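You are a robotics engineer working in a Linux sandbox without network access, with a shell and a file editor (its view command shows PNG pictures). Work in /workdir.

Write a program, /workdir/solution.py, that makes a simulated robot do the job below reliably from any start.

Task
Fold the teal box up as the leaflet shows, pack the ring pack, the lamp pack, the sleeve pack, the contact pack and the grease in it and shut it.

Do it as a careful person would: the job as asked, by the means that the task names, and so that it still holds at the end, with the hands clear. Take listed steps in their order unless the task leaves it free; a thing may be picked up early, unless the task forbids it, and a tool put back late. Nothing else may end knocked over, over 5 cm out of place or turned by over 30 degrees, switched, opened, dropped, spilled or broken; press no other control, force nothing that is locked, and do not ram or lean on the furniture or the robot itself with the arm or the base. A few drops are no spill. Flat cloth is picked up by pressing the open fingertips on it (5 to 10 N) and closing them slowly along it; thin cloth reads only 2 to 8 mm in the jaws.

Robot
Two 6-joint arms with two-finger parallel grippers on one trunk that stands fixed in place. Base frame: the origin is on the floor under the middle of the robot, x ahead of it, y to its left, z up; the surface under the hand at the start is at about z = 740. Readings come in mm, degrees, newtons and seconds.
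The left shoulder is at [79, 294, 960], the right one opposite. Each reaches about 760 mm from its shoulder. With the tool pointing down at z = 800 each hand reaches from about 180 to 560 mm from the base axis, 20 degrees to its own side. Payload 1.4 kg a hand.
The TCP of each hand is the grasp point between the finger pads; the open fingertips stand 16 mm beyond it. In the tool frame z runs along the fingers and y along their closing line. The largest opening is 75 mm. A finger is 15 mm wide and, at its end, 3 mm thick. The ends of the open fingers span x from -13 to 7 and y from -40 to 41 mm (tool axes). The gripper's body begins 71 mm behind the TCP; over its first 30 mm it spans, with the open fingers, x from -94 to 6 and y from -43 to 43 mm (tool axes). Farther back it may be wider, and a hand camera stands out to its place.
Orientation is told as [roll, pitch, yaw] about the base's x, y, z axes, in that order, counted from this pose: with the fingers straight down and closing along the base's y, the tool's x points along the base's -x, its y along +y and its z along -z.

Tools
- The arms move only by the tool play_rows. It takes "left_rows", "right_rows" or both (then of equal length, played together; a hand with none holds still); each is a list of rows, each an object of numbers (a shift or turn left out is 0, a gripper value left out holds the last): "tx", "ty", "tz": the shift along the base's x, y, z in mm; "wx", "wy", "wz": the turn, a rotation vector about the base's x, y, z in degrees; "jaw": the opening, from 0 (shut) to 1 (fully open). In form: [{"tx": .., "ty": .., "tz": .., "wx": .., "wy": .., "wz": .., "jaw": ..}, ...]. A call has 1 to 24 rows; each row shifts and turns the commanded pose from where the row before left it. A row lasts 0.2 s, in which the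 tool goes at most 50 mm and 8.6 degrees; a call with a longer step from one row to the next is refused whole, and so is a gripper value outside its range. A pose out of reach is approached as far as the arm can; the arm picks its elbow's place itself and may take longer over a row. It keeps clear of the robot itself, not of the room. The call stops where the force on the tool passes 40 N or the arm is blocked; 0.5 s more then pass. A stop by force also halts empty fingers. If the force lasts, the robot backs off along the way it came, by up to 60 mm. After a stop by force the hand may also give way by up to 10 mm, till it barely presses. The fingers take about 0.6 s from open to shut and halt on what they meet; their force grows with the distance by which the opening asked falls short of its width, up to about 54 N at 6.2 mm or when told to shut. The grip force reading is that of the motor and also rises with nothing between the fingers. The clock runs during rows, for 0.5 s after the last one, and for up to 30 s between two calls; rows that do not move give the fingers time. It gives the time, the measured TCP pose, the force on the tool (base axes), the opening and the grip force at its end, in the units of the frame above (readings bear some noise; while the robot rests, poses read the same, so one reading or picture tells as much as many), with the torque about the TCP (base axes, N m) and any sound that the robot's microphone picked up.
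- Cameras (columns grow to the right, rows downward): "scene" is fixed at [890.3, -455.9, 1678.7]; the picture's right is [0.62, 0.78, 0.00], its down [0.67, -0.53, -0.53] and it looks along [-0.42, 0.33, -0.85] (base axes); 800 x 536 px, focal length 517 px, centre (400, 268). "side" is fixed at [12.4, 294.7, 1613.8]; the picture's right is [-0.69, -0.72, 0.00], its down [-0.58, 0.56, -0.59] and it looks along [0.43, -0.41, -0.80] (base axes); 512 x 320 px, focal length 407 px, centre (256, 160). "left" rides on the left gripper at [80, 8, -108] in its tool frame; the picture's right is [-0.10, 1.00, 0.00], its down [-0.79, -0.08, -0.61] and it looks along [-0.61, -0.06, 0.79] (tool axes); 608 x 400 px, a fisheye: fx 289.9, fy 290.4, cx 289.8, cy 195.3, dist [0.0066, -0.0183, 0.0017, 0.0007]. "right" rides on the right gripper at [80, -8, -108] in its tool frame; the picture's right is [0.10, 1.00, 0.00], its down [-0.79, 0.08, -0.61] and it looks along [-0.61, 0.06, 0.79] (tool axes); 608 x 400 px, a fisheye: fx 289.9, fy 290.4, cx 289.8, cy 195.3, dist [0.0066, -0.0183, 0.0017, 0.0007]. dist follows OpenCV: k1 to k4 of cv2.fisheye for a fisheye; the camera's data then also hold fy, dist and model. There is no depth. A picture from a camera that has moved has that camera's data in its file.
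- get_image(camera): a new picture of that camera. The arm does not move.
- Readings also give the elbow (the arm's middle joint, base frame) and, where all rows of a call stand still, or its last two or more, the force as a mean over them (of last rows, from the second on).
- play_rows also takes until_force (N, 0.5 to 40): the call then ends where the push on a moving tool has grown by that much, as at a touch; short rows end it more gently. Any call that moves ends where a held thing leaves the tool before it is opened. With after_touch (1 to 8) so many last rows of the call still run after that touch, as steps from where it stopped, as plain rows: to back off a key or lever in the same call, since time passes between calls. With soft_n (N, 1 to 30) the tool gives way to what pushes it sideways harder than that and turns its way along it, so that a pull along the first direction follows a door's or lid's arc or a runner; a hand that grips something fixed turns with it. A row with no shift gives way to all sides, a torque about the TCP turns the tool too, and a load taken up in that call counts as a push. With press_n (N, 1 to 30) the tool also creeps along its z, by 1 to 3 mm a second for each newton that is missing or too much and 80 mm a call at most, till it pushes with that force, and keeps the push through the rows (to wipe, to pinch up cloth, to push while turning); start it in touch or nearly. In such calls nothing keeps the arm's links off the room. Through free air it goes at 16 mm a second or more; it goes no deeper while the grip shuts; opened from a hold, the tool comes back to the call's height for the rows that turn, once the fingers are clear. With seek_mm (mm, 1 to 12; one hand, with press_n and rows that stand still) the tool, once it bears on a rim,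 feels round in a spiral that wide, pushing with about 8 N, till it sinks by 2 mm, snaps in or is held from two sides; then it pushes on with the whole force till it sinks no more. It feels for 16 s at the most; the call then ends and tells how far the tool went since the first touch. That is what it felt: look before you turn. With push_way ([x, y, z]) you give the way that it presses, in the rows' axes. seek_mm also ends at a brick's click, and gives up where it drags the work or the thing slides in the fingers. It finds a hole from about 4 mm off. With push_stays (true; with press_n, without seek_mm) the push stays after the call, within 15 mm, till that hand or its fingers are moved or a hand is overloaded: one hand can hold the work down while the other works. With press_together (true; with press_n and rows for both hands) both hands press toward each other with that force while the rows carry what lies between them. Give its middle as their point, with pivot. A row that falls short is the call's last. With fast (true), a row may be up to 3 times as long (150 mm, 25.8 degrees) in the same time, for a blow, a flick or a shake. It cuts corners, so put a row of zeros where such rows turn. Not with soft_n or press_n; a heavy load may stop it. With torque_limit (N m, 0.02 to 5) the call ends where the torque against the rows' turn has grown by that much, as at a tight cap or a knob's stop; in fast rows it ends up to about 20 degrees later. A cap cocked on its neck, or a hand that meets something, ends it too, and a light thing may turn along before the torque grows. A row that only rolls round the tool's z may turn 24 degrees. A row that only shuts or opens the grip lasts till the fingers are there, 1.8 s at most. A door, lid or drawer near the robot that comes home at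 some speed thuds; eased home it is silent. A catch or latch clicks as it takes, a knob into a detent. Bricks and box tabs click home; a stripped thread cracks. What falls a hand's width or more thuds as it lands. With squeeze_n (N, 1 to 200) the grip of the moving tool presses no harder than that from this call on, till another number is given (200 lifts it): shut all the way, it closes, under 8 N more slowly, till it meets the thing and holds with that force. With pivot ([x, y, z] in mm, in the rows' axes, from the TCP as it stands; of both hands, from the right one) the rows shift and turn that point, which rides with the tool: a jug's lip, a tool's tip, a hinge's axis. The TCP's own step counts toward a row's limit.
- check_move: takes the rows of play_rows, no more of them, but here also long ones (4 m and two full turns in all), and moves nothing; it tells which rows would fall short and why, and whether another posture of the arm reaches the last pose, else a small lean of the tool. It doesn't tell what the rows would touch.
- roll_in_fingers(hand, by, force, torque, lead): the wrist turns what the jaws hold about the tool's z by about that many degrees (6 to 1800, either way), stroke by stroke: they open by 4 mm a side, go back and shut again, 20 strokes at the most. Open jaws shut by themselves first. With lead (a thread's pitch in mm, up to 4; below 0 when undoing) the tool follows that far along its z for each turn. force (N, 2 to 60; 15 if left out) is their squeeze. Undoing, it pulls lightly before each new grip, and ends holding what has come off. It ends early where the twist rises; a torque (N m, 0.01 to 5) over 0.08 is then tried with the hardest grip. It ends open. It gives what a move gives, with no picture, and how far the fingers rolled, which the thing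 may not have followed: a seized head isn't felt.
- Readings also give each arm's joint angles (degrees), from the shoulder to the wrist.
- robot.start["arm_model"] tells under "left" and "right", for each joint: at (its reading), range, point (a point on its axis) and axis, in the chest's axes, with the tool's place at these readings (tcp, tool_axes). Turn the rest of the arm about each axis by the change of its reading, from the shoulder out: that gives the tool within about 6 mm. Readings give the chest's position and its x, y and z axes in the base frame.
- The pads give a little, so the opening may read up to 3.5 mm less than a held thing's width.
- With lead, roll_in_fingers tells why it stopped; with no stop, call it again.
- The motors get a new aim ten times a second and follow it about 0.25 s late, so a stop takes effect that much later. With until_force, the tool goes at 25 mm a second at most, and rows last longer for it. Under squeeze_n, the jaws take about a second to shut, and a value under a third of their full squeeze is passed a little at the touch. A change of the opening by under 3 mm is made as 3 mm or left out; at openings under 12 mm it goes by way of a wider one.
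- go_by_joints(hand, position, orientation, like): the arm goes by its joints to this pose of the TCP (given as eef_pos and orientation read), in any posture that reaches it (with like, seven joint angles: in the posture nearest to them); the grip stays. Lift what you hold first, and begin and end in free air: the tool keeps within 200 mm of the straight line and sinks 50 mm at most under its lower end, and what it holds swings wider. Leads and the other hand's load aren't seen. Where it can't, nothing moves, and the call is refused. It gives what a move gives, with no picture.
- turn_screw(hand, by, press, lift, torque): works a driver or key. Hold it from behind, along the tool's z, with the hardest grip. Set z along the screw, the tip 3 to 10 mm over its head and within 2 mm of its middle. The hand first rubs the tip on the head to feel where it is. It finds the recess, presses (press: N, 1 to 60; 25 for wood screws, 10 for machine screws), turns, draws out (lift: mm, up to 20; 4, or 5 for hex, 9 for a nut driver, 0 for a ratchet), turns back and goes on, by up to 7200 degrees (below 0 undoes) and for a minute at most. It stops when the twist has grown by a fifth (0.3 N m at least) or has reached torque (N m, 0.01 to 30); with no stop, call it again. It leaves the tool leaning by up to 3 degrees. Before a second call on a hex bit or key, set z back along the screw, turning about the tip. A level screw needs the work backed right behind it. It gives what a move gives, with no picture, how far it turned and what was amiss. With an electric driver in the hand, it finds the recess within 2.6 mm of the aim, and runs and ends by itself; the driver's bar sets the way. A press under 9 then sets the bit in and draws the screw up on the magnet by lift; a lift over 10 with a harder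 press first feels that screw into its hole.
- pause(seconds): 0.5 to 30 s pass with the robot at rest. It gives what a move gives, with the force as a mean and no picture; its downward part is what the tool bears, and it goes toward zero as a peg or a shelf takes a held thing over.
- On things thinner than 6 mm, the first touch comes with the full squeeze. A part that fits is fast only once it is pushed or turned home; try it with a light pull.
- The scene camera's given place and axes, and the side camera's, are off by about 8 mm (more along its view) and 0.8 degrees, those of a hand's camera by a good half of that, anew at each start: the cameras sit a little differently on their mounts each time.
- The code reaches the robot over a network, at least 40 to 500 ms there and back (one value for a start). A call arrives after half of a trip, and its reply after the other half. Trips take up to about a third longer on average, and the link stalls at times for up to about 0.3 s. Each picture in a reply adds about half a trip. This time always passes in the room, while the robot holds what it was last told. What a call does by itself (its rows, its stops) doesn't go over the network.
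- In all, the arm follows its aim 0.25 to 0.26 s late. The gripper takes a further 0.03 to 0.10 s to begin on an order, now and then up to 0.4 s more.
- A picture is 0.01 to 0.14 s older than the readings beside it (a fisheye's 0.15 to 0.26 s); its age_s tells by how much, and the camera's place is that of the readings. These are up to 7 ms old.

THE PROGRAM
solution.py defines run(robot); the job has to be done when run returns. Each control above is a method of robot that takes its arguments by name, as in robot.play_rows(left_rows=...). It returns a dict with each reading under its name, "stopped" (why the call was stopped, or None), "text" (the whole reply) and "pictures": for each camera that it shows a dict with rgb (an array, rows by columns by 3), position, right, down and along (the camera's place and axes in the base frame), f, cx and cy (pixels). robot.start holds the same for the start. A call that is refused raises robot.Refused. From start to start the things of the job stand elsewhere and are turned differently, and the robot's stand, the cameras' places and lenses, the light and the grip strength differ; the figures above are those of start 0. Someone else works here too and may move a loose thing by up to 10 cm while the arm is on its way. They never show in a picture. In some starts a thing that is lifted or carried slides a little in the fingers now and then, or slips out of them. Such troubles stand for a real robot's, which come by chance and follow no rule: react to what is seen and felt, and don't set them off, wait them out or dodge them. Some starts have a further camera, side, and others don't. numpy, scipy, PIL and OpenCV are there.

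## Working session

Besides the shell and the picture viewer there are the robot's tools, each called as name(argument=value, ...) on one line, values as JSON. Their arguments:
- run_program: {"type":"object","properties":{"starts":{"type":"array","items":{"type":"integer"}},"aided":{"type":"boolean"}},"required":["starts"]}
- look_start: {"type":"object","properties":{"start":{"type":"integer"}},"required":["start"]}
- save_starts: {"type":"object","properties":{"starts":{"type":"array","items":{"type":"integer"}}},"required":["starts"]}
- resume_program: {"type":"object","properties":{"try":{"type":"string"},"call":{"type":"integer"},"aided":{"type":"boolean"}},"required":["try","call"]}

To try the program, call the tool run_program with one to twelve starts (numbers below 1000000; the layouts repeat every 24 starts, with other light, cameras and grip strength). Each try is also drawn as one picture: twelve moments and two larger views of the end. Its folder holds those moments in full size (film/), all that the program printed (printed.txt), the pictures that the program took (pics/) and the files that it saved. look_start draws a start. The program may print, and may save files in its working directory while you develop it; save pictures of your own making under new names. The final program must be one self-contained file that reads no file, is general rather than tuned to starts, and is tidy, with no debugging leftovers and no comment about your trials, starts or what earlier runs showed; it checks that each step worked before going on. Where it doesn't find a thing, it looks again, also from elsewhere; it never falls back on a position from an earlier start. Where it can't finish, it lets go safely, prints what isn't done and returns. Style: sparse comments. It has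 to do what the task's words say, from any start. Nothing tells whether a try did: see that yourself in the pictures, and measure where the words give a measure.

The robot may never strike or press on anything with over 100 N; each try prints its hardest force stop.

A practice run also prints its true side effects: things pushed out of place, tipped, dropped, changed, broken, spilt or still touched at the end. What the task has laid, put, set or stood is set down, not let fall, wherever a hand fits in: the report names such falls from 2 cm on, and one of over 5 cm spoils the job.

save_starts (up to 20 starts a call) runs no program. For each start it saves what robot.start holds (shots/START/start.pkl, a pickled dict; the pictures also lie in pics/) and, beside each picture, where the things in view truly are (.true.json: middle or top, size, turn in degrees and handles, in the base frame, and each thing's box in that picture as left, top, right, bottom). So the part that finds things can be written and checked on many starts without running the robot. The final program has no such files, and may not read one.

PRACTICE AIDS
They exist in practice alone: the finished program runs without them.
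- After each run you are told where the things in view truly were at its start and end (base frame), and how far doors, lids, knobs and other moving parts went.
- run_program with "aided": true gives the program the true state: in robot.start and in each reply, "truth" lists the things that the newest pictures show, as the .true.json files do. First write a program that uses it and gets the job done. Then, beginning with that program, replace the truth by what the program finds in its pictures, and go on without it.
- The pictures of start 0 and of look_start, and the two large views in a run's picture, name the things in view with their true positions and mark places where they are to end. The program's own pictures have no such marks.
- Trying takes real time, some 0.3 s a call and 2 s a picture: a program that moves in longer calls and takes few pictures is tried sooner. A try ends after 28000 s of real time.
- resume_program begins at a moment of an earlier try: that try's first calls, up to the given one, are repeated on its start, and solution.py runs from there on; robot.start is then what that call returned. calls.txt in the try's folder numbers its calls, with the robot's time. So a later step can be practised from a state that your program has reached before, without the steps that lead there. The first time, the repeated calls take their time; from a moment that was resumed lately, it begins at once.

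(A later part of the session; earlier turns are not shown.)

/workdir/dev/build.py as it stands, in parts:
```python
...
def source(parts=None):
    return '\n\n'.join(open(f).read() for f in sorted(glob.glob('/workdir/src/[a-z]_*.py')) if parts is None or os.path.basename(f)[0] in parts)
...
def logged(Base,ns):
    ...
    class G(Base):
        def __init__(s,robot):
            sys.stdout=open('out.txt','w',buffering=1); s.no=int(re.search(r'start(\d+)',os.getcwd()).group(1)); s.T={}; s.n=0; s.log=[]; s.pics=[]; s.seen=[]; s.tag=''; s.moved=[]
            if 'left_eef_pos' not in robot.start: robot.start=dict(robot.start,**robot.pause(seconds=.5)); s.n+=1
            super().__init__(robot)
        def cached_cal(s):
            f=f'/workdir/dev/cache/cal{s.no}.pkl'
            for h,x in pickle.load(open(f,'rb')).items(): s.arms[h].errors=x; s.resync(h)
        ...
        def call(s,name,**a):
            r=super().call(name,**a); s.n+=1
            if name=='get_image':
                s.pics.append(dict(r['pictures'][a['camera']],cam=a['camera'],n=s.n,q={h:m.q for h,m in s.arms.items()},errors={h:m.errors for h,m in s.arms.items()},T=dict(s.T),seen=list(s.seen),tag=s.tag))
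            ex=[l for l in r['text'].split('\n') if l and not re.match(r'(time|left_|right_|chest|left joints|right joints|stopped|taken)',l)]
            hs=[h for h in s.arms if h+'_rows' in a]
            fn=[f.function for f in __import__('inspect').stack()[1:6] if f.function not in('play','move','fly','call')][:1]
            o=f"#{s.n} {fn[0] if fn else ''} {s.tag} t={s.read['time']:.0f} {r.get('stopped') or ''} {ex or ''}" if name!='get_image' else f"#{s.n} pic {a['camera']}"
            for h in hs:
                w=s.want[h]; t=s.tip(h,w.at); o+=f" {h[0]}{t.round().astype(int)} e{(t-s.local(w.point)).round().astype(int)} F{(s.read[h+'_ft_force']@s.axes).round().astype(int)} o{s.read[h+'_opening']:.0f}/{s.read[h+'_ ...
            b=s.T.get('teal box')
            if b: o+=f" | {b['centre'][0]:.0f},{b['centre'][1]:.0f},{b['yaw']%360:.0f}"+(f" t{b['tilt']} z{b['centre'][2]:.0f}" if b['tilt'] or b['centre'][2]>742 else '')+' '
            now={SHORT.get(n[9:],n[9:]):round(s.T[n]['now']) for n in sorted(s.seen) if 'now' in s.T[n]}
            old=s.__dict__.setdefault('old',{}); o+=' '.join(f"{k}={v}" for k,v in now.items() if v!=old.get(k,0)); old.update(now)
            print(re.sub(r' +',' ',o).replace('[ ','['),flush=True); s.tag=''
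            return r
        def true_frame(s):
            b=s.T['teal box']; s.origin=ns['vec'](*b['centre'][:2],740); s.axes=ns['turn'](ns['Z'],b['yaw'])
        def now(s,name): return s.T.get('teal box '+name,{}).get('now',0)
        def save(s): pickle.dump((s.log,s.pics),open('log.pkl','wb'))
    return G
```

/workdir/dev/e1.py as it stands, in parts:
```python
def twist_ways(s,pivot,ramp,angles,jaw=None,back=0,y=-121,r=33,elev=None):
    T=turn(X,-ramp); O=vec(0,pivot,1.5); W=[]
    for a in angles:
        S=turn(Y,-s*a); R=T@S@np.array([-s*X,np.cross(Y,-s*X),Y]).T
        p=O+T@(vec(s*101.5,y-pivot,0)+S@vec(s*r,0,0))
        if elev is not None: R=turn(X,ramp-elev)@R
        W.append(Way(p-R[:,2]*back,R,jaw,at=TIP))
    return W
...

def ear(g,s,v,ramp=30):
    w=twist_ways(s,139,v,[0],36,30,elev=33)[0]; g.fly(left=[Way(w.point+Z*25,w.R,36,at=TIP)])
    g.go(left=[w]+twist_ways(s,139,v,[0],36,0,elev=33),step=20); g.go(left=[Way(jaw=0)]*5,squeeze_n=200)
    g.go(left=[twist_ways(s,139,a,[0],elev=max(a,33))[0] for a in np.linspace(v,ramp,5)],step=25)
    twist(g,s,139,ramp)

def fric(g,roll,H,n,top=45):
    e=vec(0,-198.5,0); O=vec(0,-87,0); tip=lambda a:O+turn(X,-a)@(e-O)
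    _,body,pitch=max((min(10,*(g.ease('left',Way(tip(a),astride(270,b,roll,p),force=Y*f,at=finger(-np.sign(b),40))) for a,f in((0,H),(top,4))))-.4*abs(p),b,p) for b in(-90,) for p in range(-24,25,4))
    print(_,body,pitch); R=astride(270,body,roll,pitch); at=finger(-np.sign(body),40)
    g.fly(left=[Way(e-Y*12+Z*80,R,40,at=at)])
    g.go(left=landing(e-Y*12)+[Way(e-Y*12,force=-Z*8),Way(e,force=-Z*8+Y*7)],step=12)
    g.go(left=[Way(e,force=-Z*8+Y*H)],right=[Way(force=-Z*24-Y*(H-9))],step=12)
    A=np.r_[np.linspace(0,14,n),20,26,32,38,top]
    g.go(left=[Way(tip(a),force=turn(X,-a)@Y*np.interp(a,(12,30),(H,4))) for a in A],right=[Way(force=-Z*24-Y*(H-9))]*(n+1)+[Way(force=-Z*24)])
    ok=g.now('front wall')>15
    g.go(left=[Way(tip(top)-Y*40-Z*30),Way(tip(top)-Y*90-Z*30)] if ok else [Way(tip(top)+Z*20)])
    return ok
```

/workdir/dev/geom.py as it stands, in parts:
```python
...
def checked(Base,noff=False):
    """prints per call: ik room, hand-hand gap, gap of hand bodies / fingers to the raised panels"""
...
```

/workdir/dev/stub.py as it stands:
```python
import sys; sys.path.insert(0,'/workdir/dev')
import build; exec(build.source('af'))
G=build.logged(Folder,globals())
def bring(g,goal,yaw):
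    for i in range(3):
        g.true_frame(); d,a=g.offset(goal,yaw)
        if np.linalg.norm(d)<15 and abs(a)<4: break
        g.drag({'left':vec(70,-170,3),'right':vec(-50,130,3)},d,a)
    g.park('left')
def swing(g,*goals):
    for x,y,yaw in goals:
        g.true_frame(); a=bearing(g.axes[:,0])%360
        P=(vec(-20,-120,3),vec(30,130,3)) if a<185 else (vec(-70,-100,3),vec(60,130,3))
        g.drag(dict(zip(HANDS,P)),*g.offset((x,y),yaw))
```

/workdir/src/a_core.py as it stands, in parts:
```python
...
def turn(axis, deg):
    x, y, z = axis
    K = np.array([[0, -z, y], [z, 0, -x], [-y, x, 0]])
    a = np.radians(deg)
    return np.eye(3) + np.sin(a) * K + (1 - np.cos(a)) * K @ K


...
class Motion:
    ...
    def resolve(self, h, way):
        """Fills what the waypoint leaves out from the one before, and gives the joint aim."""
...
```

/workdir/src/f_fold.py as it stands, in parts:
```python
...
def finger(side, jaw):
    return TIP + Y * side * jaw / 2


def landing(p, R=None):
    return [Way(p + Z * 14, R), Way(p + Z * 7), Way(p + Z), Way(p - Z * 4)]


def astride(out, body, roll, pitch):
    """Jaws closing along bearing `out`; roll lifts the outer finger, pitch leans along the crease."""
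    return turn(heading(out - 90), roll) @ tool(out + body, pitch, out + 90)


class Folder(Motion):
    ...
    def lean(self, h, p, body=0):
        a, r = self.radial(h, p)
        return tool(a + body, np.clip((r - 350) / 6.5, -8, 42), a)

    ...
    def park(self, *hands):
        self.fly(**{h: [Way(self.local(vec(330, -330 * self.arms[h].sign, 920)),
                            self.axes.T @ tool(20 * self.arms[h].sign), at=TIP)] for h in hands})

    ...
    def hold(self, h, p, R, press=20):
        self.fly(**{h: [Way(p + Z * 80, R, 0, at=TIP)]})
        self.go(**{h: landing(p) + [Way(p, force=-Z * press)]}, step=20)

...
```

run_program(starts=[8,56,80,104], aided=true)

```text
start 8: the program ran to its end; ended at 54 s after 23 calls; force stops 0; side effects: kitbox lid is still touched; picture: runs/035_start8/film.png
truly, at the start (base frame, mm): teal box middle [505.0, 21.0, 741.0], turned 161.0 degrees; ring pack middle [612.0, 309.0, 750.0], turned -54.0 degrees; teal box inside top [505.0, 19.0, 743.0], turned 161.0 degrees; lamp pack middle [536.0, 373.0, 751.0], turned -38.0 degrees; sleeve pack middle [393.0, 244.0, 750.0], turned -137.0 degrees; contact pack middle [462.0, 310.0, 749.0], turned 155.0 degrees; grease middle [301.0, 219.0, 750.0], turned -89.0 degrees; teal box right back ear middle [347.0, -43.0, 741.0], turned to 0.0 degrees (shut 90.0, open 0.0); teal box right side middle [384.0, 63.0, 741.0], turned to 0.0 degrees (shut 90.0, open 0.0); teal box right lid wing middle [320.0, -152.0, 741.0], turned to 0.0 degrees (shut 90.0, open 0.0); teal box right front ear middle [422.0, 169.0, 741.0], turned to -0.0 degrees (shut 90.0, open 0.0); teal box back wall middle [468.0, -86.0, 741.0], turned to -0.0 degrees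 (shut 90.0, open 0.0); green patch lead middle [287.0, 473.0, 743.0]; green patch plug middle [405.0, 439.0, 745.0], turned -78.0 degrees; teal box lid middle [432.0, -188.0, 741.0], turned to 0.0 degrees (shut 90.0, open 0.0); teal box front wall middle [543.0, 128.0, 741.0], turned to -0.0 degrees (shut 90.0, open 0.0)
truly, at the end (base frame, mm): teal box middle [439.0, -197.0, 742.0], turned -171.0 degrees; ring pack middle [612.0, 309.0, 750.0], turned -54.0 degrees; teal box inside top [439.0, -198.0, 743.0], turned -171.0 degrees; lamp pack middle [536.0, 373.0, 751.0], turned -38.0 degrees; sleeve pack middle [393.0, 244.0, 750.0], turned -137.0 degrees; contact pack middle [462.0, 310.0, 749.0], turned 155.0 degrees; grease middle [301.0, 219.0, 750.0], turned -89.0 degrees; teal box lid middle [474.0, -415.0, 741.0], turned to 0.1 degrees (shut 90.0, open 0.0); teal box back wall middle [457.0, -308.0, 742.0], turned to -0.0 degrees (shut 90.0, open 0.0); teal box right lid wing middle [359.0, -438.0, 742.0], turned to 0.1 degrees (shut 90.0, open 0.0); teal box inner wall middle [411.0, -26.0, 742.0], turned to 0.2 degrees (shut 90.0, open 0.0); teal box wall top middle [415.0, -55.0, 742.0], turned to 0.1 degrees (shut 90.0, open 0.0); teal box front wall middle [420.0, -85.0, 742.0], turned to -0.1 degrees (shut 90.0, open 0.0); teal box lid flap middle [491.0, -517.0, 741.0], turned to 0.0 degrees (shut 90.0, open 0.0); teal box left lid wing middle [591.0, -399.0, 742.0], turned to 0.1 degrees (shut 90.0, open 0.0); teal box right back ear middle [331.0, -329.0, 742.0], turned to 1.0 degrees (shut 90.0, open 0.0)
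truly, parts that move: teal box right back ear turns from 90 (shut) to 0 (open) degrees: 0 at the start, 0 to 4.3 on the way, 1 at the end; teal box right side turns from 90 (shut) to 0 (open) degrees: 0 at the start, 0 to 0 on the way, 0 at the end; teal box right lid wing turns from 90 (shut) to 0 (open) degrees: 0 at the start, 0 to 0.1 on the way, 0.1 at the end; teal box right front ear turns from 90 (shut) to 0 (open) degrees: -0 at the start, -0 to -0 on the way, 0 at the end; teal box back wall turns from 90 (shut) to 0 (open) degrees: -0 at the start, -0.7 to 4.3 on the way, -0 at the end; teal box lid turns from 90 (shut) to 0 (open) degrees: 0 at the start, 0 to 4.2 on the way, 0.1 at the end; teal box front wall turns from 90 (shut) to 0 (open) degrees: -0 at the start, -0.6 to 10.6 on the way, -0.1 at the end; teal box inner wall turns from 90 (shut) to 0 (open) degrees: -0 at the start, -0 to 6.7 on the way, 0.2 at the end

start 56: the program ran to its end; ended at 59 s after 25 calls; force stops 0; side effects: kitbox lid is still touched; picture: runs/035_start56/film.png
truly, at the start (base frame, mm): teal box middle [505.0, 21.0, 741.0], turned 161.0 degrees; ring pack middle [612.0, 309.0, 750.0], turned -54.0 degrees; teal box inside top [505.0, 19.0, 743.0], turned 161.0 degrees; lamp pack middle [536.0, 373.0, 751.0], turned -38.0 degrees; sleeve pack middle [393.0, 244.0, 750.0], turned -137.0 degrees; contact pack middle [462.0, 310.0, 749.0], turned 155.0 degrees; grease middle [301.0, 219.0, 750.0], turned -89.0 degrees; teal box right back ear middle [347.0, -43.0, 741.0], turned to 0.0 degrees (shut 90.0, open 0.0); teal box right side middle [384.0, 63.0, 741.0], turned to 0.0 degrees (shut 90.0, open 0.0); teal box right lid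 wing middle [320.0, -152.0, 741.0], turned to 0.0 degrees (shut 90.0, open 0.0); teal box right front ear middle [422.0, 169.0, 741.0], turned to -0.0 degrees (shut 90.0, open 0.0); green patch lead middle [287.0, 473.0, 743.0]; green patch plug middle [405.0, 439.0, 745.0], turned -78.0 degrees; teal box back wall middle [468.0, -86.0, 741.0], turned to -0.0 degrees (shut 90.0, open 0.0); teal box lid middle [432.0, -188.0, 741.0], turned to 0.0 degrees (shut 90.0, open 0.0); teal box front wall middle [543.0, 128.0, 741.0], turned to -0.0 degrees (shut 90.0, open 0.0)
truly, at the end (base frame, mm): teal box middle [443.0, -191.0, 742.0], turned -171.0 degrees; ring pack middle [612.0, 309.0, 750.0], turned -54.0 degrees; teal box inside top [443.0, -193.0, 744.0], turned -171.0 degrees; lamp pack middle [536.0, 373.0, 751.0], turned -38.0 degrees; sleeve pack middle [393.0, 244.0, 750.0], turned -137.0 degrees; contact pack middle [462.0, 310.0, 749.0], turned 155.0 degrees; grease middle [301.0, 219.0, 750.0], turned -89.0 degrees; teal box lid middle [477.0, -410.0, 741.0], turned to 0.5 degrees (shut 90.0, open 0.0); teal box back wall middle [460.0, -303.0, 742.0], turned to -0.5 degrees (shut 90.0, open 0.0); teal box inner wall middle [416.0, -21.0, 742.0], turned to 0.6 degrees (shut 90.0, open 0.0); teal box wall top middle [421.0, -50.0, 742.0], turned to 0.4 degrees (shut 90.0, open 0.0); teal box right lid wing middle [361.0, -431.0, 742.0], turned to 0.1 degrees (shut 90.0, open 0.0); teal box front wall middle [425.0, -79.0, 742.0], turned to -0.8 degrees (shut 90.0, open 0.0); teal box left lid wing middle [593.0, -395.0, 742.0], turned to 0.1 degrees (shut 90.0, open 0.0); teal box lid flap middle [493.0, -512.0, 742.0], turned to 0.1 degrees (shut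 90.0, open 0.0); teal box right back ear middle [333.0, -322.0, 742.0], turned to 0.9 degrees (shut 90.0, open 0.0)
truly, parts that move: teal box right back ear turns from 90 (shut) to 0 (open) degrees: 0 at the start, 0 to 1 on the way, 0.9 at the end; teal box right side turns from 90 (shut) to 0 (open) degrees: 0 at the start, 0 to 0 on the way, 0 at the end; teal box right lid wing turns from 90 (shut) to 0 (open) degrees: 0 at the start, 0 to 0.1 on the way, 0.1 at the end; teal box right front ear turns from 90 (shut) to 0 (open) degrees: -0 at the start, -0.1 to 0.1 on the way, 0.1 at the end; teal box back wall turns from 90 (shut) to 0 (open) degrees: -0 at the start, -0.7 to 4.8 on the way, -0.5 at the end; teal box lid turns from 90 (shut) to 0 (open) degrees: 0 at the start, 0 to 5.4 on the way, 0.5 at the end; teal box front wall turns from 90 (shut) to 0 (open) degrees: -0 at the start, -0.9 to 8.7 on the way, -0.8 at the end; teal box left back ear turns from 90 (shut) to 0 (open) degrees: 0 at the start, 0 to 0 on the way, 0 at the end

start 80: the program ran to its end; ended at 65 s after 25 calls; force stops 0; side effects: kitbox lid is still touched; picture: runs/035_start80/film.png
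truly, at the start (base frame, mm): teal box middle [505.0, 21.0, 741.0], turned 161.0 degrees; ring pack middle [612.0, 309.0, 750.0], turned -54.0 degrees; teal box inside top [505.0, 19.0, 743.0], turned 161.0 degrees; lamp pack middle [536.0, 373.0, 751.0], turned -38.0 degrees; sleeve pack middle [393.0, 244.0, 750.0], turned -137.0 degrees; contact pack middle [462.0, 310.0, 749.0], turned 155.0 degrees; grease middle [301.0, 219.0, 750.0], turned -89.0 degrees; teal box right back ear middle [347.0, -43.0, 741.0], turned to 0.0 degrees (shut 90.0, open 0.0); teal box right side middle [384.0, 63.0, 741.0], turned to 0.0 degrees (shut 90.0, open 0.0); teal box right lid wing middle [320.0, -152.0, 741.0], turned to 0.0 degrees (shut 90.0, open 0.0); teal box back wall middle [468.0, -86.0, 741.0], turned to -0.0 degrees (shut 90.0, open 0.0); teal box right front ear middle [422.0, 169.0, 741.0], turned to -0.0 degrees (shut 90.0, open 0.0); teal box lid middle [432.0, -188.0, 741.0], turned to 0.0 degrees (shut 90.0, open 0.0); green patch lead middle [287.0, 473.0, 743.0]; green patch plug middle [405.0, 439.0, 745.0], turned -78.0 degrees; teal box front wall middle [543.0, 128.0, 741.0], turned to -0.0 degrees (shut 90.0, open 0.0)
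truly, at the end (base frame, mm): teal box middle [437.0, -196.0, 742.0], turned -170.0 degrees; ring pack middle [612.0, 309.0, 750.0], turned -54.0 degrees; teal box inside top [437.0, -198.0, 743.0], turned -170.0 degrees; lamp pack middle [536.0, 373.0, 751.0], turned -38.0 degrees; sleeve pack middle [393.0, 244.0, 750.0], turned -137.0 degrees; contact pack middle [462.0, 310.0, 749.0], turned 155.0 degrees; grease middle [301.0, 219.0, 750.0], turned -89.0 degrees; teal box lid middle [474.0, -414.0, 741.0], turned to 0.5 degrees (shut 90.0, open 0.0); teal box back wall middle [456.0, -308.0, 742.0], turned to -0.5 degrees (shut 90.0, open 0.0); teal box inner wall middle [408.0, -26.0, 742.0], turned to 0.5 degrees (shut 90.0, open 0.0); teal box wall top middle [413.0, -55.0, 742.0], turned to 0.3 degrees (shut 90.0, open 0.0); teal box right lid wing middle [359.0, -437.0, 742.0], turned to 0.1 degrees (shut 90.0, open 0.0); teal box front wall middle [418.0, -84.0, 742.0], turned to -0.5 degrees (shut 90.0, open 0.0); teal box left lid wing middle [591.0, -397.0, 742.0], turned to 0.1 degrees (shut 90.0, open 0.0); teal box lid flap middle [492.0, -516.0, 741.0], turned to 0.0 degrees (shut 90.0, open 0.0); teal box right back ear middle [330.0, -328.0, 742.0], turned to 0.9 degrees (shut 90.0, open 0.0)
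truly, parts that move: teal box right back ear turns from 90 (shut) to 0 (open) degrees: 0 at the start, 0 to 4.5 on the way, 0.9 at the end; teal box right side turns from 90 (shut) to 0 (open) degrees: 0 at the start, 0 to 0 on the way, 0 at the end; teal box right lid wing turns from 90 (shut) to 0 (open) degrees: 0 at the start, 0 to 0.1 on the way, 0.1 at the end; teal box back wall turns from 90 (shut) to 0 (open) degrees: -0 at the start, -1 to 4.6 on the way, -0.5 at the end; teal box right front ear turns from 90 (shut) to 0 (open) degrees: -0 at the start, -0 to -0 on the way, 0 at the end; teal box lid turns from 90 (shut) to 0 (open) degrees: 0 at the start, 0 to 4.6 on the way, 0.5 at the end; teal box front wall turns from 90 (shut) to 0 (open) degrees: -0 at the start, -0.7 to 9.3 on the way, -0.5 at the end; teal box inner wall turns from 90 (shut) to 0 (open) degrees: -0 at the start, -0 to 5.5 on the way, 0.5 at the end

start 104: the program ran to its end; ended at 65 s after 25 calls; force stops 0; side effects: kitbox lid is still touched; picture: runs/035_start104/film.png
truly, at the start (base frame, mm): teal box middle [505.0, 21.0, 741.0], turned 161.0 degrees; ring pack middle [612.0, 309.0, 750.0], turned -54.0 degrees; teal box inside top [505.0, 19.0, 743.0], turned 161.0 degrees; lamp pack middle [536.0, 373.0, 751.0], turned -38.0 degrees; sleeve pack middle [393.0, 244.0, 750.0], turned -137.0 degrees; contact pack middle [462.0, 310.0, 749.0], turned 155.0 degrees; grease middle [301.0, 219.0, 750.0], turned -89.0 degrees; teal box right back ear middle [347.0, -43.0, 741.0], turned to 0.0 degrees (shut 90.0, open 0.0); teal box right side middle [384.0, 63.0, 741.0], turned to 0.0 degrees (shut 90.0, open 0.0); teal box right lid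 wing middle [320.0, -152.0, 741.0], turned to 0.0 degrees (shut 90.0, open 0.0); green patch plug middle [405.0, 439.0, 745.0], turned -78.0 degrees; teal box right front ear middle [422.0, 169.0, 741.0], turned to -0.0 degrees (shut 90.0, open 0.0); teal box back wall middle [468.0, -86.0, 741.0], turned to -0.0 degrees (shut 90.0, open 0.0); green patch lead middle [287.0, 473.0, 743.0]; teal box lid middle [432.0, -188.0, 741.0], turned to 0.0 degrees (shut 90.0, open 0.0); green patch plug middle [382.0, 551.0, 745.0], turned -78.0 degrees
truly, at the end (base frame, mm): teal box middle [440.0, -196.0, 742.0], turned -170.0 degrees; ring pack middle [612.0, 309.0, 750.0], turned -54.0 degrees; teal box inside top [440.0, -198.0, 743.0], turned -170.0 degrees; lamp pack middle [536.0, 373.0, 751.0], turned -38.0 degrees; sleeve pack middle [393.0, 244.0, 750.0], turned -137.0 degrees; contact pack middle [462.0, 310.0, 749.0], turned 155.0 degrees; grease middle [301.0, 219.0, 750.0], turned -89.0 degrees; teal box lid middle [478.0, -414.0, 741.0], turned to 0.4 degrees (shut 90.0, open 0.0); teal box back wall middle [459.0, -308.0, 742.0], turned to -0.3 degrees (shut 90.0, open 0.0); teal box right lid wing middle [363.0, -438.0, 742.0], turned to 0.1 degrees (shut 90.0, open 0.0); teal box wall top middle [415.0, -55.0, 742.0], turned to 0.3 degrees (shut 90.0, open 0.0); teal box inner wall middle [410.0, -26.0, 742.0], turned to 0.6 degrees (shut 90.0, open 0.0); teal box front wall middle [420.0, -85.0, 742.0], turned to -0.7 degrees (shut 90.0, open 0.0); teal box left lid wing middle [594.0, -397.0, 742.0], turned to 0.1 degrees (shut 90.0, open 0.0); teal box lid flap middle [496.0, -516.0, 742.0], turned to 0.1 degrees (shut 90.0, open 0.0); teal box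 right back ear middle [333.0, -329.0, 742.0], turned to 1.2 degrees (shut 90.0, open 0.0)
truly, parts that move: teal box right back ear turns from 90 (shut) to 0 (open) degrees: 0 at the start, 0 to 1.3 on the way, 1.2 at the end; teal box right side turns from 90 (shut) to 0 (open) degrees: 0 at the start, 0 to 0 on the way, 0 at the end; teal box right lid wing turns from 90 (shut) to 0 (open) degrees: 0 at the start, 0 to 0.1 on the way, 0.1 at the end; teal box right front ear turns from 90 (shut) to 0 (open) degrees: -0 at the start, -0 to -0 on the way, 0 at the end; teal box back wall turns from 90 (shut) to 0 (open) degrees: -0 at the start, -0.3 to -0 on the way, -0.3 at the end; teal box lid turns from 90 (shut) to 0 (open) degrees: 0 at the start, 0 to 0.4 on the way, 0.4 at the end; teal box inner wall turns from 90 (shut) to 0 (open) degrees: -0 at the start, -0 to 0.6 on the way, 0.6 at the end; teal box left back ear turns from 90 (shut) to 0 (open) degrees: 0 at the start, 0 to 0 on the way, 0 at the end
```

```bash
cd /workdir; for f in runs/035_start*/out.txt; do echo $f; sed -n '/hold/,$p' $f | tail -n +3 | sed -E 's/ r\[[^|]*\|/ |/' | cut -c1-150; done
```

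```text
runs/035_start104/out.txt
10.0 -90 0
#11 fric t=31 l[0 -212 82] e[0 -2 2] F[5 -3 0] o40/0 | 439,-195,190 
#12 go t=35 l[-2 -194 -1] e[-2 4 -1] F[6 -12 8] o40/2 | 439,-195,190 
#13 go t=37 l[-1 -191 0] e[-1 8 0] F[4 -18 7] o41/6 | 439,-195,190 
#14 go t=40 l[-2 -157 74] e[-2 9 -5] F[6 -6 -2] o40/0 | 439,-196,190 F=-1 RBe=1
#15 go t=42 l[2 -167 96] e[2 -2 -2] F[-8 8 -1] o40/0 | 439,-196,190 
10.0 -90 0
#16 fric t=43 l[-4 -213 79] e[-4 -2 -1] F[-5 5 -1] o40/0 | 439,-196,190 
#17 go t=47 l[0 -194 -1] e[0 4 -1] F[1 -8 6] o40/2 | 439,-196,190 F=0
#18 go t=49 l[0 -191 0] e[0 7 0] F[3 -17 8] o41/5 | 439,-196,190 
#19 go t=52 l[-2 -154 77] e[-2 12 -2] F[7 -8 0] o40/0 | 440,-196,190 
#20 go t=53 l[2 -165 97] e[2 1 -2] F[7 -7 0] o40/0 | 440,-196,190 
10.0 -90 0
#21 fric t=54 l[-4 -211 79] e[-4 0 -1] F[-7 6 0] o40/0 | 440,-196,190 
#22 go t=59 l[-2 -194 -1] e[-2 4 -1] F[4 -10 7] o40/2 | 440,-196,190 
#23 go t=61 l[-1 -191 0] e[-1 7 0] F[7 -19 8] o41/6 | 440,-196,190 
#24 go t=64 l[-1 -154 80] e[-1 12 1] F[3 -2 -1] o40/0 | 440,-196,190 F=-1 I=1
#25 go t=65 l[4 -165 96] e[4 1 -2] F[-3 3 -1] o40/0 | 440,-196,190 
runs/035_start56/out.txt
5.149548869917151 -90 -12
#11 fric t=29 l[0 -210 84] e[0 0 4] F[6 -7 0] o40/0 | 443,-192,189 
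#12 go t=33 l[3 -190 -4] e[3 9 -4] F[4 -10 6] o41/2 | 443,-192,189 
#13 go t=34 l[4 -186 -4] e[4 13 -4] F[-5 -7 5] o41/6 | 443,-192,189 
#14 go t=37 l[2 -178 71] e[2 -12 -8] F[5 -12 0] o41/2 | 443,-193,189 t9 z760 B=5 F=9 I=5 Lid=5 T=6
#15 go t=38 l[-4 -174 95] e[-4 -8 -4] F[-8 8 1] o40/0 | 443,-191,189 B=0 F=0 I=0 Lid=0 RBe=1 T=0
5.199999999999999 -90 -12
#16 fric t=39 l[1 -212 76] e[1 -1 -4] F[-2 4 -2] o40/0 | 443,-191,189 
#17 go t=43 l[2 -189 -5] e[2 10 -5] F[4 -11 7] o41/3 | 443,-191,189 
#18 go t=45 l[3 -185 -4] e[3 13 -4] F[1 -15 5] o41/7 | 443,-191,189 
#19 go t=48 l[1 -177 73] e[1 -11 -6] F[5 -11 0] o41/2 | 443,-193,189 t10 z760 B=5 F=9 I=5 Lid=5 T=6
#20 go t=49 l[-3 -174 95] e[-3 -8 -3] F[0 -2 0] o40/0 | 443,-191,189 B=-1 F=-1 I=1 Lid=1 T=0
5.199999999999999 -90 -12
#21 fric t=50 l[1 -211 77] e[1 -1 -3] F[-4 7 0] o40/0 | 443,-191,189 
#22 go t=54 l[2 -189 -4] e[2 10 -4] F[3 -10 5] o41/3 | 443,-191,189 F=0 I=0
#23 go t=56 l[3 -185 -4] e[3 13 -4] F[4 -18 6] o41/7 | 443,-191,189 
#24 go t=58 l[1 -178 73] e[1 -12 -6] F[3 -9 0] o41/2 | 443,-193,189 t10 z762 B=5 F=8 I=4 Lid=5 T=5
#25 go t=59 l[-4 -173 95] e[-4 -7 -4] F[5 -9 -2] o40/0 | 443,-191,189 B=0 F=-1 I=1 Lid=0 T=0
runs/035_start8/out.txt
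8.4 -90 -4
#9 fric t=24 l[-2 -209 82] e[-2 2 2] F[6 -5 0] o40/0 | 439,-196,189 
#10 go t=28 l[0 -192 -2] e[0 6 -2] F[5 -10 8] o40/2 | 439,-196,189 
#11 go t=30 l[1 -190 -1] e[1 9 -1] F[3 -15 6] o41/6 | 439,-196,189 
#12 go t=33 l[-1 -181 72] e[-1 -15 -7] F[4 -10 -1] o40/2 | 439,-198,189 t9 z758 B=4 F=9 I=6 Lid=4 RBe=4 T=6
#13 go t=34 l[-6 -176 96] e[-6 -10 -3] F[-5 5 -1] o40/0 | 439,-196,189 B=-1 F=-1 I=0 Lid=1 RBe=1 T=0
8.4 -90 -4
#14 fric t=34 l[0 -211 77] e[0 -1 -3] F[-8 7 -1] o40/0 | 439,-196,189 
#15 go t=39 l[1 -192 -2] e[1 6 -2] F[4 -10 6] o40/2 | 439,-197,189 B=0
#16 go t=40 l[2 -189 -1] e[2 9 -1] F[0 -14 7] o41/6 | 439,-197,189 
#17 go t=43 l[0 -181 70] e[0 -15 -9] F[8 -13 -1] o40/3 | 439,-198,189 t8 z757 B=4 F=10 I=6 Lid=4 RBe=4 T=6
#18 go t=44 l[-2 -176 93] e[-2 -10 -5] F[-3 1 -2] o40/0 | 439,-196,189 B=-1 F=-1 I=1 Lid=1 RBe=1 T=0
8.4 -90 -4
#19 fric t=45 l[1 -209 75] e[1 1 -5] F[-6 6 -1] o40/0 | 439,-196,189 
#20 go t=49 l[1 -192 -2] e[1 6 -2] F[2 -7 5] o40/3 | 439,-197,189 I=0
#21 go t=51 l[2 -189 -1] e[2 9 -1] F[3 -15 4] o41/6 | 439,-197,189 
#22 go t=53 l[0 -179 73] e[0 -13 -6] F[7 -13 0] o40/3 | 439,-198,189 t8 z757 B=4 F=11 I=7 Lid=4 RBe=4 T=8
#23 go t=54 l[-3 -173 95] e[-3 -7 -4] F[-6 6 0] o40/0 | 439,-197,189 B=0 F=0 I=0 Lid=0 RBe=1 T=0
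runs/035_start80/out.txt
8.4 -90 -4
#11 fric t=30 l[2 -211 82] e[2 -1 2] F[5 -4 1] o40/0 | 437,-196,190 
#12 go t=35 l[1 -190 -2] e[1 8 -2] F[-4 1 5] o40/2 | 437,-196,190 
#13 go t=36 l[2 -187 -2] e[2 11 -2] F[-2 -10 6] o41/6 | 437,-196,190 
#14 go t=40 l[0 -179 71] e[0 -13 -7] F[7 -14 0] o40/2 | 437,-197,190 t9 z759 B=4 F=9 I=6 Lid=4 RBe=4 T=6
#15 go t=41 l[-6 -174 95] e[-6 -8 -3] F[7 -8 -2] o40/0 | 437,-196,190 B=-1 F=-1 I=0 Lid=1 RBe=1 T=0
8.4 -90 -4
#16 fric t=42 l[0 -213 76] e[0 -2 -4] F[-7 6 -1] o40/0 | 437,-196,190 
#17 go t=47 l[-1 -191 -3] e[-1 8 -3] F[5 -12 5] o40/3 | 437,-196,190 
#18 go t=48 l[0 -188 -3] e[0 11 -3] F[7 -19 6] o41/5 | 437,-196,190 
#19 go t=52 l[-2 -179 73] e[-2 -13 -6] F[-1 -3 0] o40/2 | 437,-197,190 t9 z760 B=5 F=9 I=5 Lid=5 T=6
#20 go t=53 l[-7 -173 97] e[-7 -7 -2] F[-2 2 -2] o40/0 | 437,-196,190 B=-1 F=-1 I=1 Lid=1 T=0
8.4 -90 -4
#21 fric t=54 l[1 -209 78] e[1 1 -2] F[-6 7 0] o40/0 | 437,-196,190 
#22 go t=58 l[-1 -190 -3] e[-1 8 -3] F[0 -7 6] o41/2 | 437,-196,190 I=0
#23 go t=60 l[0 -188 -2] e[0 11 -2] F[0 -12 6] o41/5 | 437,-196,190 
#24 go t=64 l[-1 -179 71] e[-1 -13 -8] F[6 -11 0] o40/3 | 437,-197,190 t9 z759 B=4 F=9 I=5 Lid=4 T=6
#25 go t=65 l[-3 -172 95] e[-3 -6 -4] F[6 -6 0] o40/0 | 437,-196,190 B=0 F=0 I=0 Lid=0 T=0
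```

```bash
cd /workdir/dev
python3 - <<'E'
s=open('e1.py').read()
s=s[:s.index('def ear')]+'''
def ear(g,s,v,ramp=30):
    el=max(v,25)
    w=twist_ways(s,139,v,[0],50,40,elev=el)[0]; g.fly(left=[Way(w.point,w.R,50,at=TIP)])
    g.go(left=twist_ways(s,139,v,[0],50,0,elev=el),step=20); g.go(left=[Way(jaw=0)]*5,squeeze_n=200)
    g.go(left=[twist_ways(s,139,a,[0],elev=max(a,el))[0] for a in np.linspace(v,ramp,3)],step=25)
    for A in (range(0,91,15),(105,120,135),(150,165,165,165,165),(140,115,88)): g.go(left=twist_ways(s,139,ramp,A),step=30)
    g.go(left=twist_ways(s,139,v,[88],elev=el)+twist_ways(s,139,v,[88]*4,30,elev=el)+twist_ways(s,139,v,[88],30,50,elev=el))
def fric(g,roll=-6,H=15):
    e=vec(0,-198.5,0); R=astride(270,-90,roll,-6); at=finger(1,40)
    g.fly(left=[Way(e-Y*12+Z*80,R,40,at=at)])
    g.go(left=landing(e-Y*12)+[Way(e-Y*12,force=-Z*8),Way(e,force=-Z*8+Y*7)],step=12)
    g.go(left=[Way(e,force=-Z*8+Y*H)],right=[Way(force=-Z*24-Y*6)],step=12)
    P=[(0,0,H),(0,5,H),(0,10,H),(1,16,H),(2,22,H),(3,28,H),(7,38,13),(15,48,10),(25,58,8),(38,66,6),(52,72,5),(66,76,4),(76,78,4)]
    g.go(left=[Way(e+Y*y+Z*z,force=Y*f) for y,z,f in P],right=[Way(force=-Z*24-Y*6)]*6+[Way(force=-Z*24)])
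    g.go(left=[Way(e+Y*40+Z*60),Way(e+Z*35),Way(e-Y*50+Z*35)])
    return g.now('front wall')>12
def vee(g,top=58):
    O=vec(0,139,0); R=lambda el:astride(270,-90,el-90,0)
    g.fly(left=[Way(vec(0,-235,30),R(30),0,at=TIP)])
    g.go(left=[Way(vec(0,-200,10)),Way(vec(0,-160,8))],step=20)
    tip=lambda a:O+turn(X,-a)@vec(0,-np.interp(a,(0,top),(299,265)),0)
    g.go(left=[Way(tip(a),R(max(30,a-20))) for a in np.linspace(3,top,10)]+[Way()]*3)
    g.go(left=[Way(tip(a),R(max(30,a-20))) for a in np.linspace(top,14,7)]+[Way(tip(14)-Y*70+Z*20)])
'''
open('e1.py','w').write(s)
E
cat > ../solution.py <<'E'
exec(open('/workdir/dev/stub.py').read()); exec(open('/workdir/dev/e1.py').read())
def run(robot):
    g=G(robot); g.cached_cal()
    try:
        bring(g,(440,-195),192); g.true_frame(); p=vec(0,200,3); g.hold('right',p,g.lean('right',p),24)
        for i in range(3):
            g.true_frame()
            if fric(g): break
        else: return
        vee(g); v=g.T['teal box']['tilt']
        for s in (1,-1): ear(g,s,v)
        g.park('left')
    except Trouble: pass
    finally: g.save()
E
cat > t.py <<'E'
import build,geom,time
exec(build.source('af')); exec(open('e1.py').read()); np.set_printoptions(precision=1,suppress=True)
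G=geom.checked(Folder,False); G.now=lambda s,n:90; G.quiet=True
g=G(); g.park('left','right'); g.put(440,-195,190); p=vec(0,200,3); g.hold('right',p,g.lean('right',p),24)
fric(g); vee(g); ear(g,1,18); ear(g,-1,18); print(g.worst)
E
python3 t.py | cut -c1-60
```

```text
go  t=20 room -3 gap 999 body 30 rtable
ear  t=38 room 3 gap 999 body 10 ltable
go  t=39 room 5 gap 999 body 84 ltable
go  t=41 room 5 gap 999 body 84 ltable
go  t=43 room 5 gap 999 body 84 ltable
go  t=46 room 7 gap 999 body 127 ltable
go  t=68 room 6 gap 999 body 131 ltable
[np.float64(-2.6344369097440676), 999, np.float64(9.92029780
```

```bash
cd /workdir/dev; sed -i 's/Way(e+Y\*y+Z\*z,force=Y\*f) for/Way(e+Y*y+Z*z,astride(270,-90,roll-y*.08,-6-y*.1),force=Y*f) for/; s/Way(tip(14)-Y\*70+Z\*20)/Way(tip(14)-Y*90+Z*50)/' e1.py; python3 t.py | cut -c1-60
```

```text
ear  t=38 room 3 gap 999 body 20 ltable
go  t=39 room 5 gap 999 body 84 ltable
go  t=41 room 5 gap 999 body 84 ltable
go  t=43 room 5 gap 999 body 84 ltable
go  t=46 room 7 gap 999 body 127 ltable
go  t=68 room 6 gap 999 body 131 ltable
[np.float64(3.1402739959411767), 999, np.float64(20.14122883
```

run_program(starts=[8], aided=true)

```text
start 8: the program ran to its end; ended at 60 s after 23 calls; force stops 0; side effects: kitbox lid is still touched; picture: runs/036_start8/film.png
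truly, at the start (base frame, mm): teal box middle [505.0, 21.0, 741.0], turned 161.0 degrees; ring pack middle [612.0, 309.0, 750.0], turned -54.0 degrees; teal box inside top [505.0, 19.0, 743.0], turned 161.0 degrees; lamp pack middle [536.0, 373.0, 751.0], turned -38.0 degrees; sleeve pack middle [393.0, 244.0, 750.0], turned -137.0 degrees; contact pack middle [462.0, 310.0, 749.0], turned 155.0 degrees; grease middle [301.0, 219.0, 750.0], turned -89.0 degrees; teal box right back ear middle [347.0, -43.0, 741.0], turned to 0.0 degrees (shut 90.0, open 0.0); teal box right side middle [384.0, 63.0, 741.0], turned to 0.0 degrees (shut 90.0, open 0.0); teal box right lid wing middle [320.0, -152.0, 741.0], turned to 0.0 degrees (shut 90.0, open 0.0); teal box right front ear middle [422.0, 169.0, 741.0], turned to -0.0 degrees (shut 90.0, open 0.0); teal box back wall middle [468.0, -86.0, 741.0], turned to -0.0 degrees (shut 90.0, open 0.0); green patch lead middle [287.0, 473.0, 743.0]; green patch plug middle [405.0, 439.0, 745.0], turned -78.0 degrees; teal box lid middle [432.0, -188.0, 741.0], turned to 0.0 degrees (shut 90.0, open 0.0); teal box front wall middle [543.0, 128.0, 741.0], turned to -0.0 degrees (shut 90.0, open 0.0)
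truly, at the end (base frame, mm): teal box middle [441.0, -198.0, 742.0], turned -170.0 degrees; ring pack middle [612.0, 309.0, 750.0], turned -54.0 degrees; teal box inside top [441.0, -200.0, 743.0], turned -170.0 degrees; lamp pack middle [536.0, 373.0, 751.0], turned -38.0 degrees; sleeve pack middle [393.0, 244.0, 750.0], turned -137.0 degrees; contact pack middle [462.0, 310.0, 749.0], turned 155.0 degrees; grease middle [301.0, 219.0, 750.0], turned -89.0 degrees; teal box lid middle [479.0, -416.0, 741.0], turned to 0.0 degrees (shut 90.0, open 0.0); teal box inner wall middle [413.0, -35.0, 762.0], turned to 1.8 degrees (shut 90.0, open 0.0); teal box back wall middle [461.0, -310.0, 742.0], turned to -0.0 degrees (shut 90.0, open 0.0); teal box wall top middle [417.0, -58.0, 744.0], turned to 37.4 degrees (shut 90.0, open 0.0); teal box right lid wing middle [364.0, -440.0, 742.0], turned to 0.1 degrees (shut 90.0, open 0.0); teal box lid flap middle [497.0, -518.0, 742.0], turned to 0.1 degrees (shut 90.0, open 0.0); teal box front wall middle [422.0, -86.0, 742.0], turned to 0.2 degrees (shut 90.0, open 0.0); teal box left lid wing middle [596.0, -399.0, 742.0], turned to 0.1 degrees (shut 90.0, open 0.0); teal box right back ear middle [334.0, -331.0, 742.0], turned to 1.3 degrees (shut 90.0, open 0.0)
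truly, parts that move: teal box right back ear turns from 90 (shut) to 0 (open) degrees: 0 at the start, 0 to 3.9 on the way, 1.3 at the end; teal box right side turns from 90 (shut) to 0 (open) degrees: 0 at the start, 0 to 0 on the way, 0 at the end; teal box right lid wing turns from 90 (shut) to 0 (open) degrees: 0 at the start, 0 to 0.1 on the way, 0.1 at the end; teal box right front ear turns from 90 (shut) to 0 (open) degrees: -0 at the start, -0 to -0 on the way, 0 at the end; teal box back wall turns from 90 (shut) to 0 (open) degrees: -0 at the start, -0.1 to 4.9 on the way, -0 at the end; teal box lid turns from 90 (shut) to 0 (open) degrees: 0 at the start, 0 to 3.4 on the way, 0 at the end; teal box front wall turns from 90 (shut) to 0 (open) degrees: -0 at the start, -1.9 to 15 on the way, 0.2 at the end; teal box inner wall turns from 90 (shut) to 0 (open) degrees: -0 at the start, -1.8 to 13.2 on the way, 1.8 at the end
```

```bash
cd /workdir; for f in runs/036_start*/out.txt; do echo $f; sed -n '/hold/,$p' $f | tail -n +3 | sed -E 's/ r\[[^|]*\|/ |/' | cut -c1-250; done
```

```text
runs/036_start8/out.txt
#9 fric t=24 l[-2 -207 83] e[-2 3 3] F[-3 4 1] o40/0 | 440,-196,190 
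#10 go t=28 l[4 -199 -2] e[4 -1 -2] F[3 -11 8] o40/3 | 440,-196,190 
#11 go t=30 l[3 -189 -1] e[3 10 -1] F[-5 -9 6] o41/7 | 440,-196,190 
#12 go t=34 l[-1 -94 91] e[-1 29 13] F[-3 4 1] o40/0 | 441,-198,190 F=-1 I=-2 T=7
#13 go t=36 l[2 -249 32] e[2 -1 -3] F[-3 5 -3] o40/0 | 441,-198,190 
#14 fric t=37 l[0 -212 82] e[0 -1 2] F[6 -6 -1] o40/0 | 441,-198,190 
#15 go t=41 l[1 -201 -2] e[1 -3 -2] F[0 -7 8] o40/3 | 441,-198,190 T=5
#16 go t=43 l[0 -189 -1] e[0 10 -1] F[-1 -13 8] o41/6 | 441,-198,190 I=-1 T=6
#17 go t=46 l[-2 -116 84] e[-2 6 6] F[4 -10 0] o40/2 | 441,-198,190 t6 z753 B=4 F=15 I=13 Lid=2 RBe=4 T=79
#18 go t=48 l[0 -248 31] e[0 0 -4] F[-3 4 -1] o40/0 | 441,-198,190 B=0 F=0 I=2 Lid=0 RBe=1 T=36
#19 fric t=49 l[-2 -211 81] e[-2 0 1] F[5 -6 0] o40/0 | 441,-198,190 
#20 go t=53 l[-3 -191 -1] e[-3 8 -1] F[-2 -5 7] o41/4 | 441,-198,190 F=-2 I=-1 T=13
#21 go t=55 l[-2 -188 -1] e[-2 11 -1] F[7 -20 7] o41/6 | 441,-198,190 
#22 go t=58 l[-6 -119 82] e[-6 3 4] F[6 -13 0] o40/2 | 441,-199,190 t8 z757 B=5 F=14 I=10 Lid=3 T=80
#23 go t=60 l[1 -248 33] e[1 0 -2] F[-5 6 -2] o40/0 | 441,-198,190 B=0 F=0 I=2 Lid=0 T=37
```

```bash
cd /workdir/dev
python3 - <<'E'
s=open('e1.py').read()
s=s[:s.index('def vee')]+'''
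def vee(g,top=58):
    O=vec(0,139,0); R=lambda el:astride(270,-90,el-90,0)
    g.fly(left=[Way(vec(0,-235,35),R(30),0,at=TIP)])
    g.go(left=[Way(vec(0,-200,10)),Way(vec(0,-170,6)),Way(vec(0,-170,25)),Way(vec(0,-168,48)),Way(vec(0,-130,35))],step=15)
    tip=lambda a:O+turn(X,-a)@vec(0,-262,0)
    g.go(left=[Way(tip(a),R(max(30,a-20))) for a in np.linspace(10,top,10)]+[Way()]*3)
    g.go(left=[Way(tip(a),R(max(30,a-20))) for a in np.linspace(top,10,7)]+[Way(tip(10)-Y*110+Z*30)])
'''
open('e1.py','w').write(s)
E
cat > ../solution.py <<'E'
exec(open('/workdir/dev/stub.py').read()); exec(open('/workdir/dev/e1.py').read())
def run(robot):
    g=G(robot); g.cached_cal()
    try:
        g.true_frame(); p=vec(0,200,3); g.go(right=[Way(p,g.lean('right',p),0,-Z*24)])
        vee(g); v=g.T['teal box']['tilt']
        for s in (1,-1): ear(g,s,v)
        g.park('left')
    except Trouble: pass
    finally: g.save()
E
sed -i 's/fric(g); vee/vee/' t.py; python3 t.py | cut -c1-60; tail -3 ../runs/036_start8/calls.txt | cut -c1-200
```

```text
ear  t=25 room 3 gap 999 body 4 ltable
go  t=26 room 5 gap 999 body 84 ltable
go  t=28 room 5 gap 999 body 84 ltable
go  t=30 room 5 gap 999 body 84 ltable
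go  t=33 room 7 gap 999 body 127 ltable
go  t=55 room 6 gap 999 body 131 ltable
[np.float64(3.14039891098408), np.float64(149.9710530488007)
21 55.0 s play_rows
22 58.3 s play_rows
23 60.2 s play_rows
```

resume_program(try="036_start8", call=18, aided=true)

```text
start 8: the program ran to its end; ended at 49 s after 1 calls; force stops 1, the hardest at 41 N; side effects: kitbox lid is still touched; picture: runs/037_start8/film.png
truly, at the start (base frame, mm): teal box middle [505.0, 21.0, 741.0], turned 161.0 degrees; ring pack middle [612.0, 309.0, 750.0], turned -54.0 degrees; teal box inside top [505.0, 19.0, 743.0], turned 161.0 degrees; lamp pack middle [536.0, 373.0, 751.0], turned -38.0 degrees; sleeve pack middle [393.0, 244.0, 750.0], turned -137.0 degrees; contact pack middle [462.0, 310.0, 749.0], turned 155.0 degrees; grease middle [301.0, 219.0, 750.0], turned -89.0 degrees; teal box right back ear middle [347.0, -43.0, 741.0], turned to 0.0 degrees (shut 90.0, open 0.0); teal box right side middle [384.0, 63.0, 741.0], turned to 0.0 degrees (shut 90.0, open 0.0); teal box right lid wing middle [320.0, -152.0, 741.0], turned to 0.0 degrees (shut 90.0, open 0.0); teal box right front ear middle [422.0, 169.0, 741.0], turned to -0.0 degrees (shut 90.0, open 0.0); teal box back wall middle [468.0, -86.0, 741.0], turned to -0.0 degrees (shut 90.0, open 0.0); green patch lead middle [287.0, 473.0, 743.0]; green patch plug middle [405.0, 439.0, 745.0], turned -78.0 degrees; teal box lid middle [432.0, -188.0, 741.0], turned to 0.0 degrees (shut 90.0, open 0.0); teal box front wall middle [543.0, 128.0, 741.0], turned to -0.0 degrees (shut 90.0, open 0.0)
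truly, at the end (base frame, mm): teal box middle [441.0, -198.0, 742.0], turned -170.0 degrees; ring pack middle [612.0, 309.0, 750.0], turned -54.0 degrees; teal box inside top [441.0, -200.0, 743.0], turned -170.0 degrees; lamp pack middle [536.0, 373.0, 751.0], turned -38.0 degrees; sleeve pack middle [393.0, 244.0, 750.0], turned -137.0 degrees; contact pack middle [462.0, 310.0, 749.0], turned 155.0 degrees; grease middle [301.0, 219.0, 750.0], turned -89.0 degrees; teal box lid middle [479.0, -416.0, 741.0], turned to 0.0 degrees (shut 90.0, open 0.0); teal box inner wall middle [412.0, -35.0, 762.0], turned to 1.9 degrees (shut 90.0, open 0.0); teal box back wall middle [461.0, -309.0, 742.0], turned to -0.0 degrees (shut 90.0, open 0.0); teal box wall top middle [416.0, -58.0, 744.0], turned to 36.4 degrees (shut 90.0, open 0.0); teal box right lid wing middle [364.0, -440.0, 742.0], turned to 0.1 degrees (shut 90.0, open 0.0); teal box left lid wing middle [596.0, -399.0, 742.0], turned to 0.1 degrees (shut 90.0, open 0.0); teal box lid flap middle [497.0, -518.0, 742.0], turned to 0.1 degrees (shut 90.0, open 0.0); teal box front wall middle [421.0, -86.0, 742.0], turned to 0.4 degrees (shut 90.0, open 0.0); teal box right back ear middle [334.0, -331.0, 742.0], turned to 1.3 degrees (shut 90.0, open 0.0)
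truly, parts that move: teal box right back ear turns from 90 (shut) to 0 (open) degrees: 0 at the start, 0 to 3.9 on the way, 1.3 at the end; teal box right side turns from 90 (shut) to 0 (open) degrees: 0 at the start, 0 to 0 on the way, 0 at the end; teal box right lid wing turns from 90 (shut) to 0 (open) degrees: 0 at the start, 0 to 0.1 on the way, 0.1 at the end; teal box right front ear turns from 90 (shut) to 0 (open) degrees: -0 at the start, -0 to -0 on the way, 0 at the end; teal box back wall turns from 90 (shut) to 0 (open) degrees: -0 at the start, -0.1 to 4 on the way, -0 at the end; teal box lid turns from 90 (shut) to 0 (open) degrees: 0 at the start, 0 to 2.2 on the way, 0 at the end; teal box front wall turns from 90 (shut) to 0 (open) degrees: -0 at the start, -1.1 to 15 on the way, 0.4 at the end; teal box inner wall turns from 90 (shut) to 0 (open) degrees: -0 at the start, -1.8 to 13.2 on the way, 1.9 at the end
```

```bash
cd /workdir; for f in runs/037_start*/out.txt; do echo $f; cat $f | cut -c1-250; done
```

```text
runs/037_start8/out.txt
#1 go t=49 stopped in row 2 (right hand): the force on the tool passed its limit at 41 N (the readings are from after the stop); the commanded pose is now the measured one ['stops so far: 1, the hardest at 41 N'] r[0 201 -2] e[0 1 -5] F[-2 1 2] o0/0 
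```

```bash
cd /workdir/dev; python3 - <<'E'
s=open('build.py').read()
s=s.replace("""            r=super().call(name,**a); s.n+=1
""","""            r=super().call(name,**a); s.n+=1
            s.states[s.n]=pickle.dumps(dict({k:v for k,v in s.__dict__.items() if k not in('robot','log','pics','states','read','want','arms','n','old')},want={h:w.__dict__ for h,w in s.want.items()},arms={h:m.__dict__ for h,m in s.arms.items()},read={k:v for k,v in s.read.items() if k!='pictures'}))
""")
s=s.replace("s.moved=[]\n","s.moved=[]; s.states={}\n")
s=s.replace("""        def save(s): pickle.dump((s.log,s.pics),open('log.pkl','wb'))""","""        def save(s): pickle.dump((s.log,s.pics),open('log.pkl','wb')); pickle.dump(s.states,open('states.pkl','wb'))
        def restore(s,run,n):
            d=pickle.loads(pickle.load(open(f'/workdir/runs/{run}/states.pkl','rb'))[n])
            for h,w in d.pop('want').items(): s.want[h].__dict__.update(w)
            for h,m in d.pop('arms').items(): s.arms[h].__dict__.update(m)
            s.__dict__.update(d); s.n=n""")
open('build.py','w').write(s)
E
cat > ../solution.py <<'E'
exec(open('/workdir/dev/stub.py').read()); exec(open('/workdir/dev/e1.py').read())
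def run(robot):
    g=G(robot); g.cached_cal(); g.n=18
    try:
        g.true_frame(); p=vec(0,202,3); a=g.arms['right']; a.aim=a.fk(g.resolve('right',Way(p,g.lean('right',p),0,-Z*24)))
        vee(g); v=g.T['teal box']['tilt']
        for s in (1,-1): ear(g,s,v)
        g.park('left')
    except Trouble: pass
    finally: g.save()
E
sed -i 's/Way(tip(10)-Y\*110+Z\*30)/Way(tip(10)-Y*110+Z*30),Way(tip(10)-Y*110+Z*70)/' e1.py
```

```text
(no output)
```

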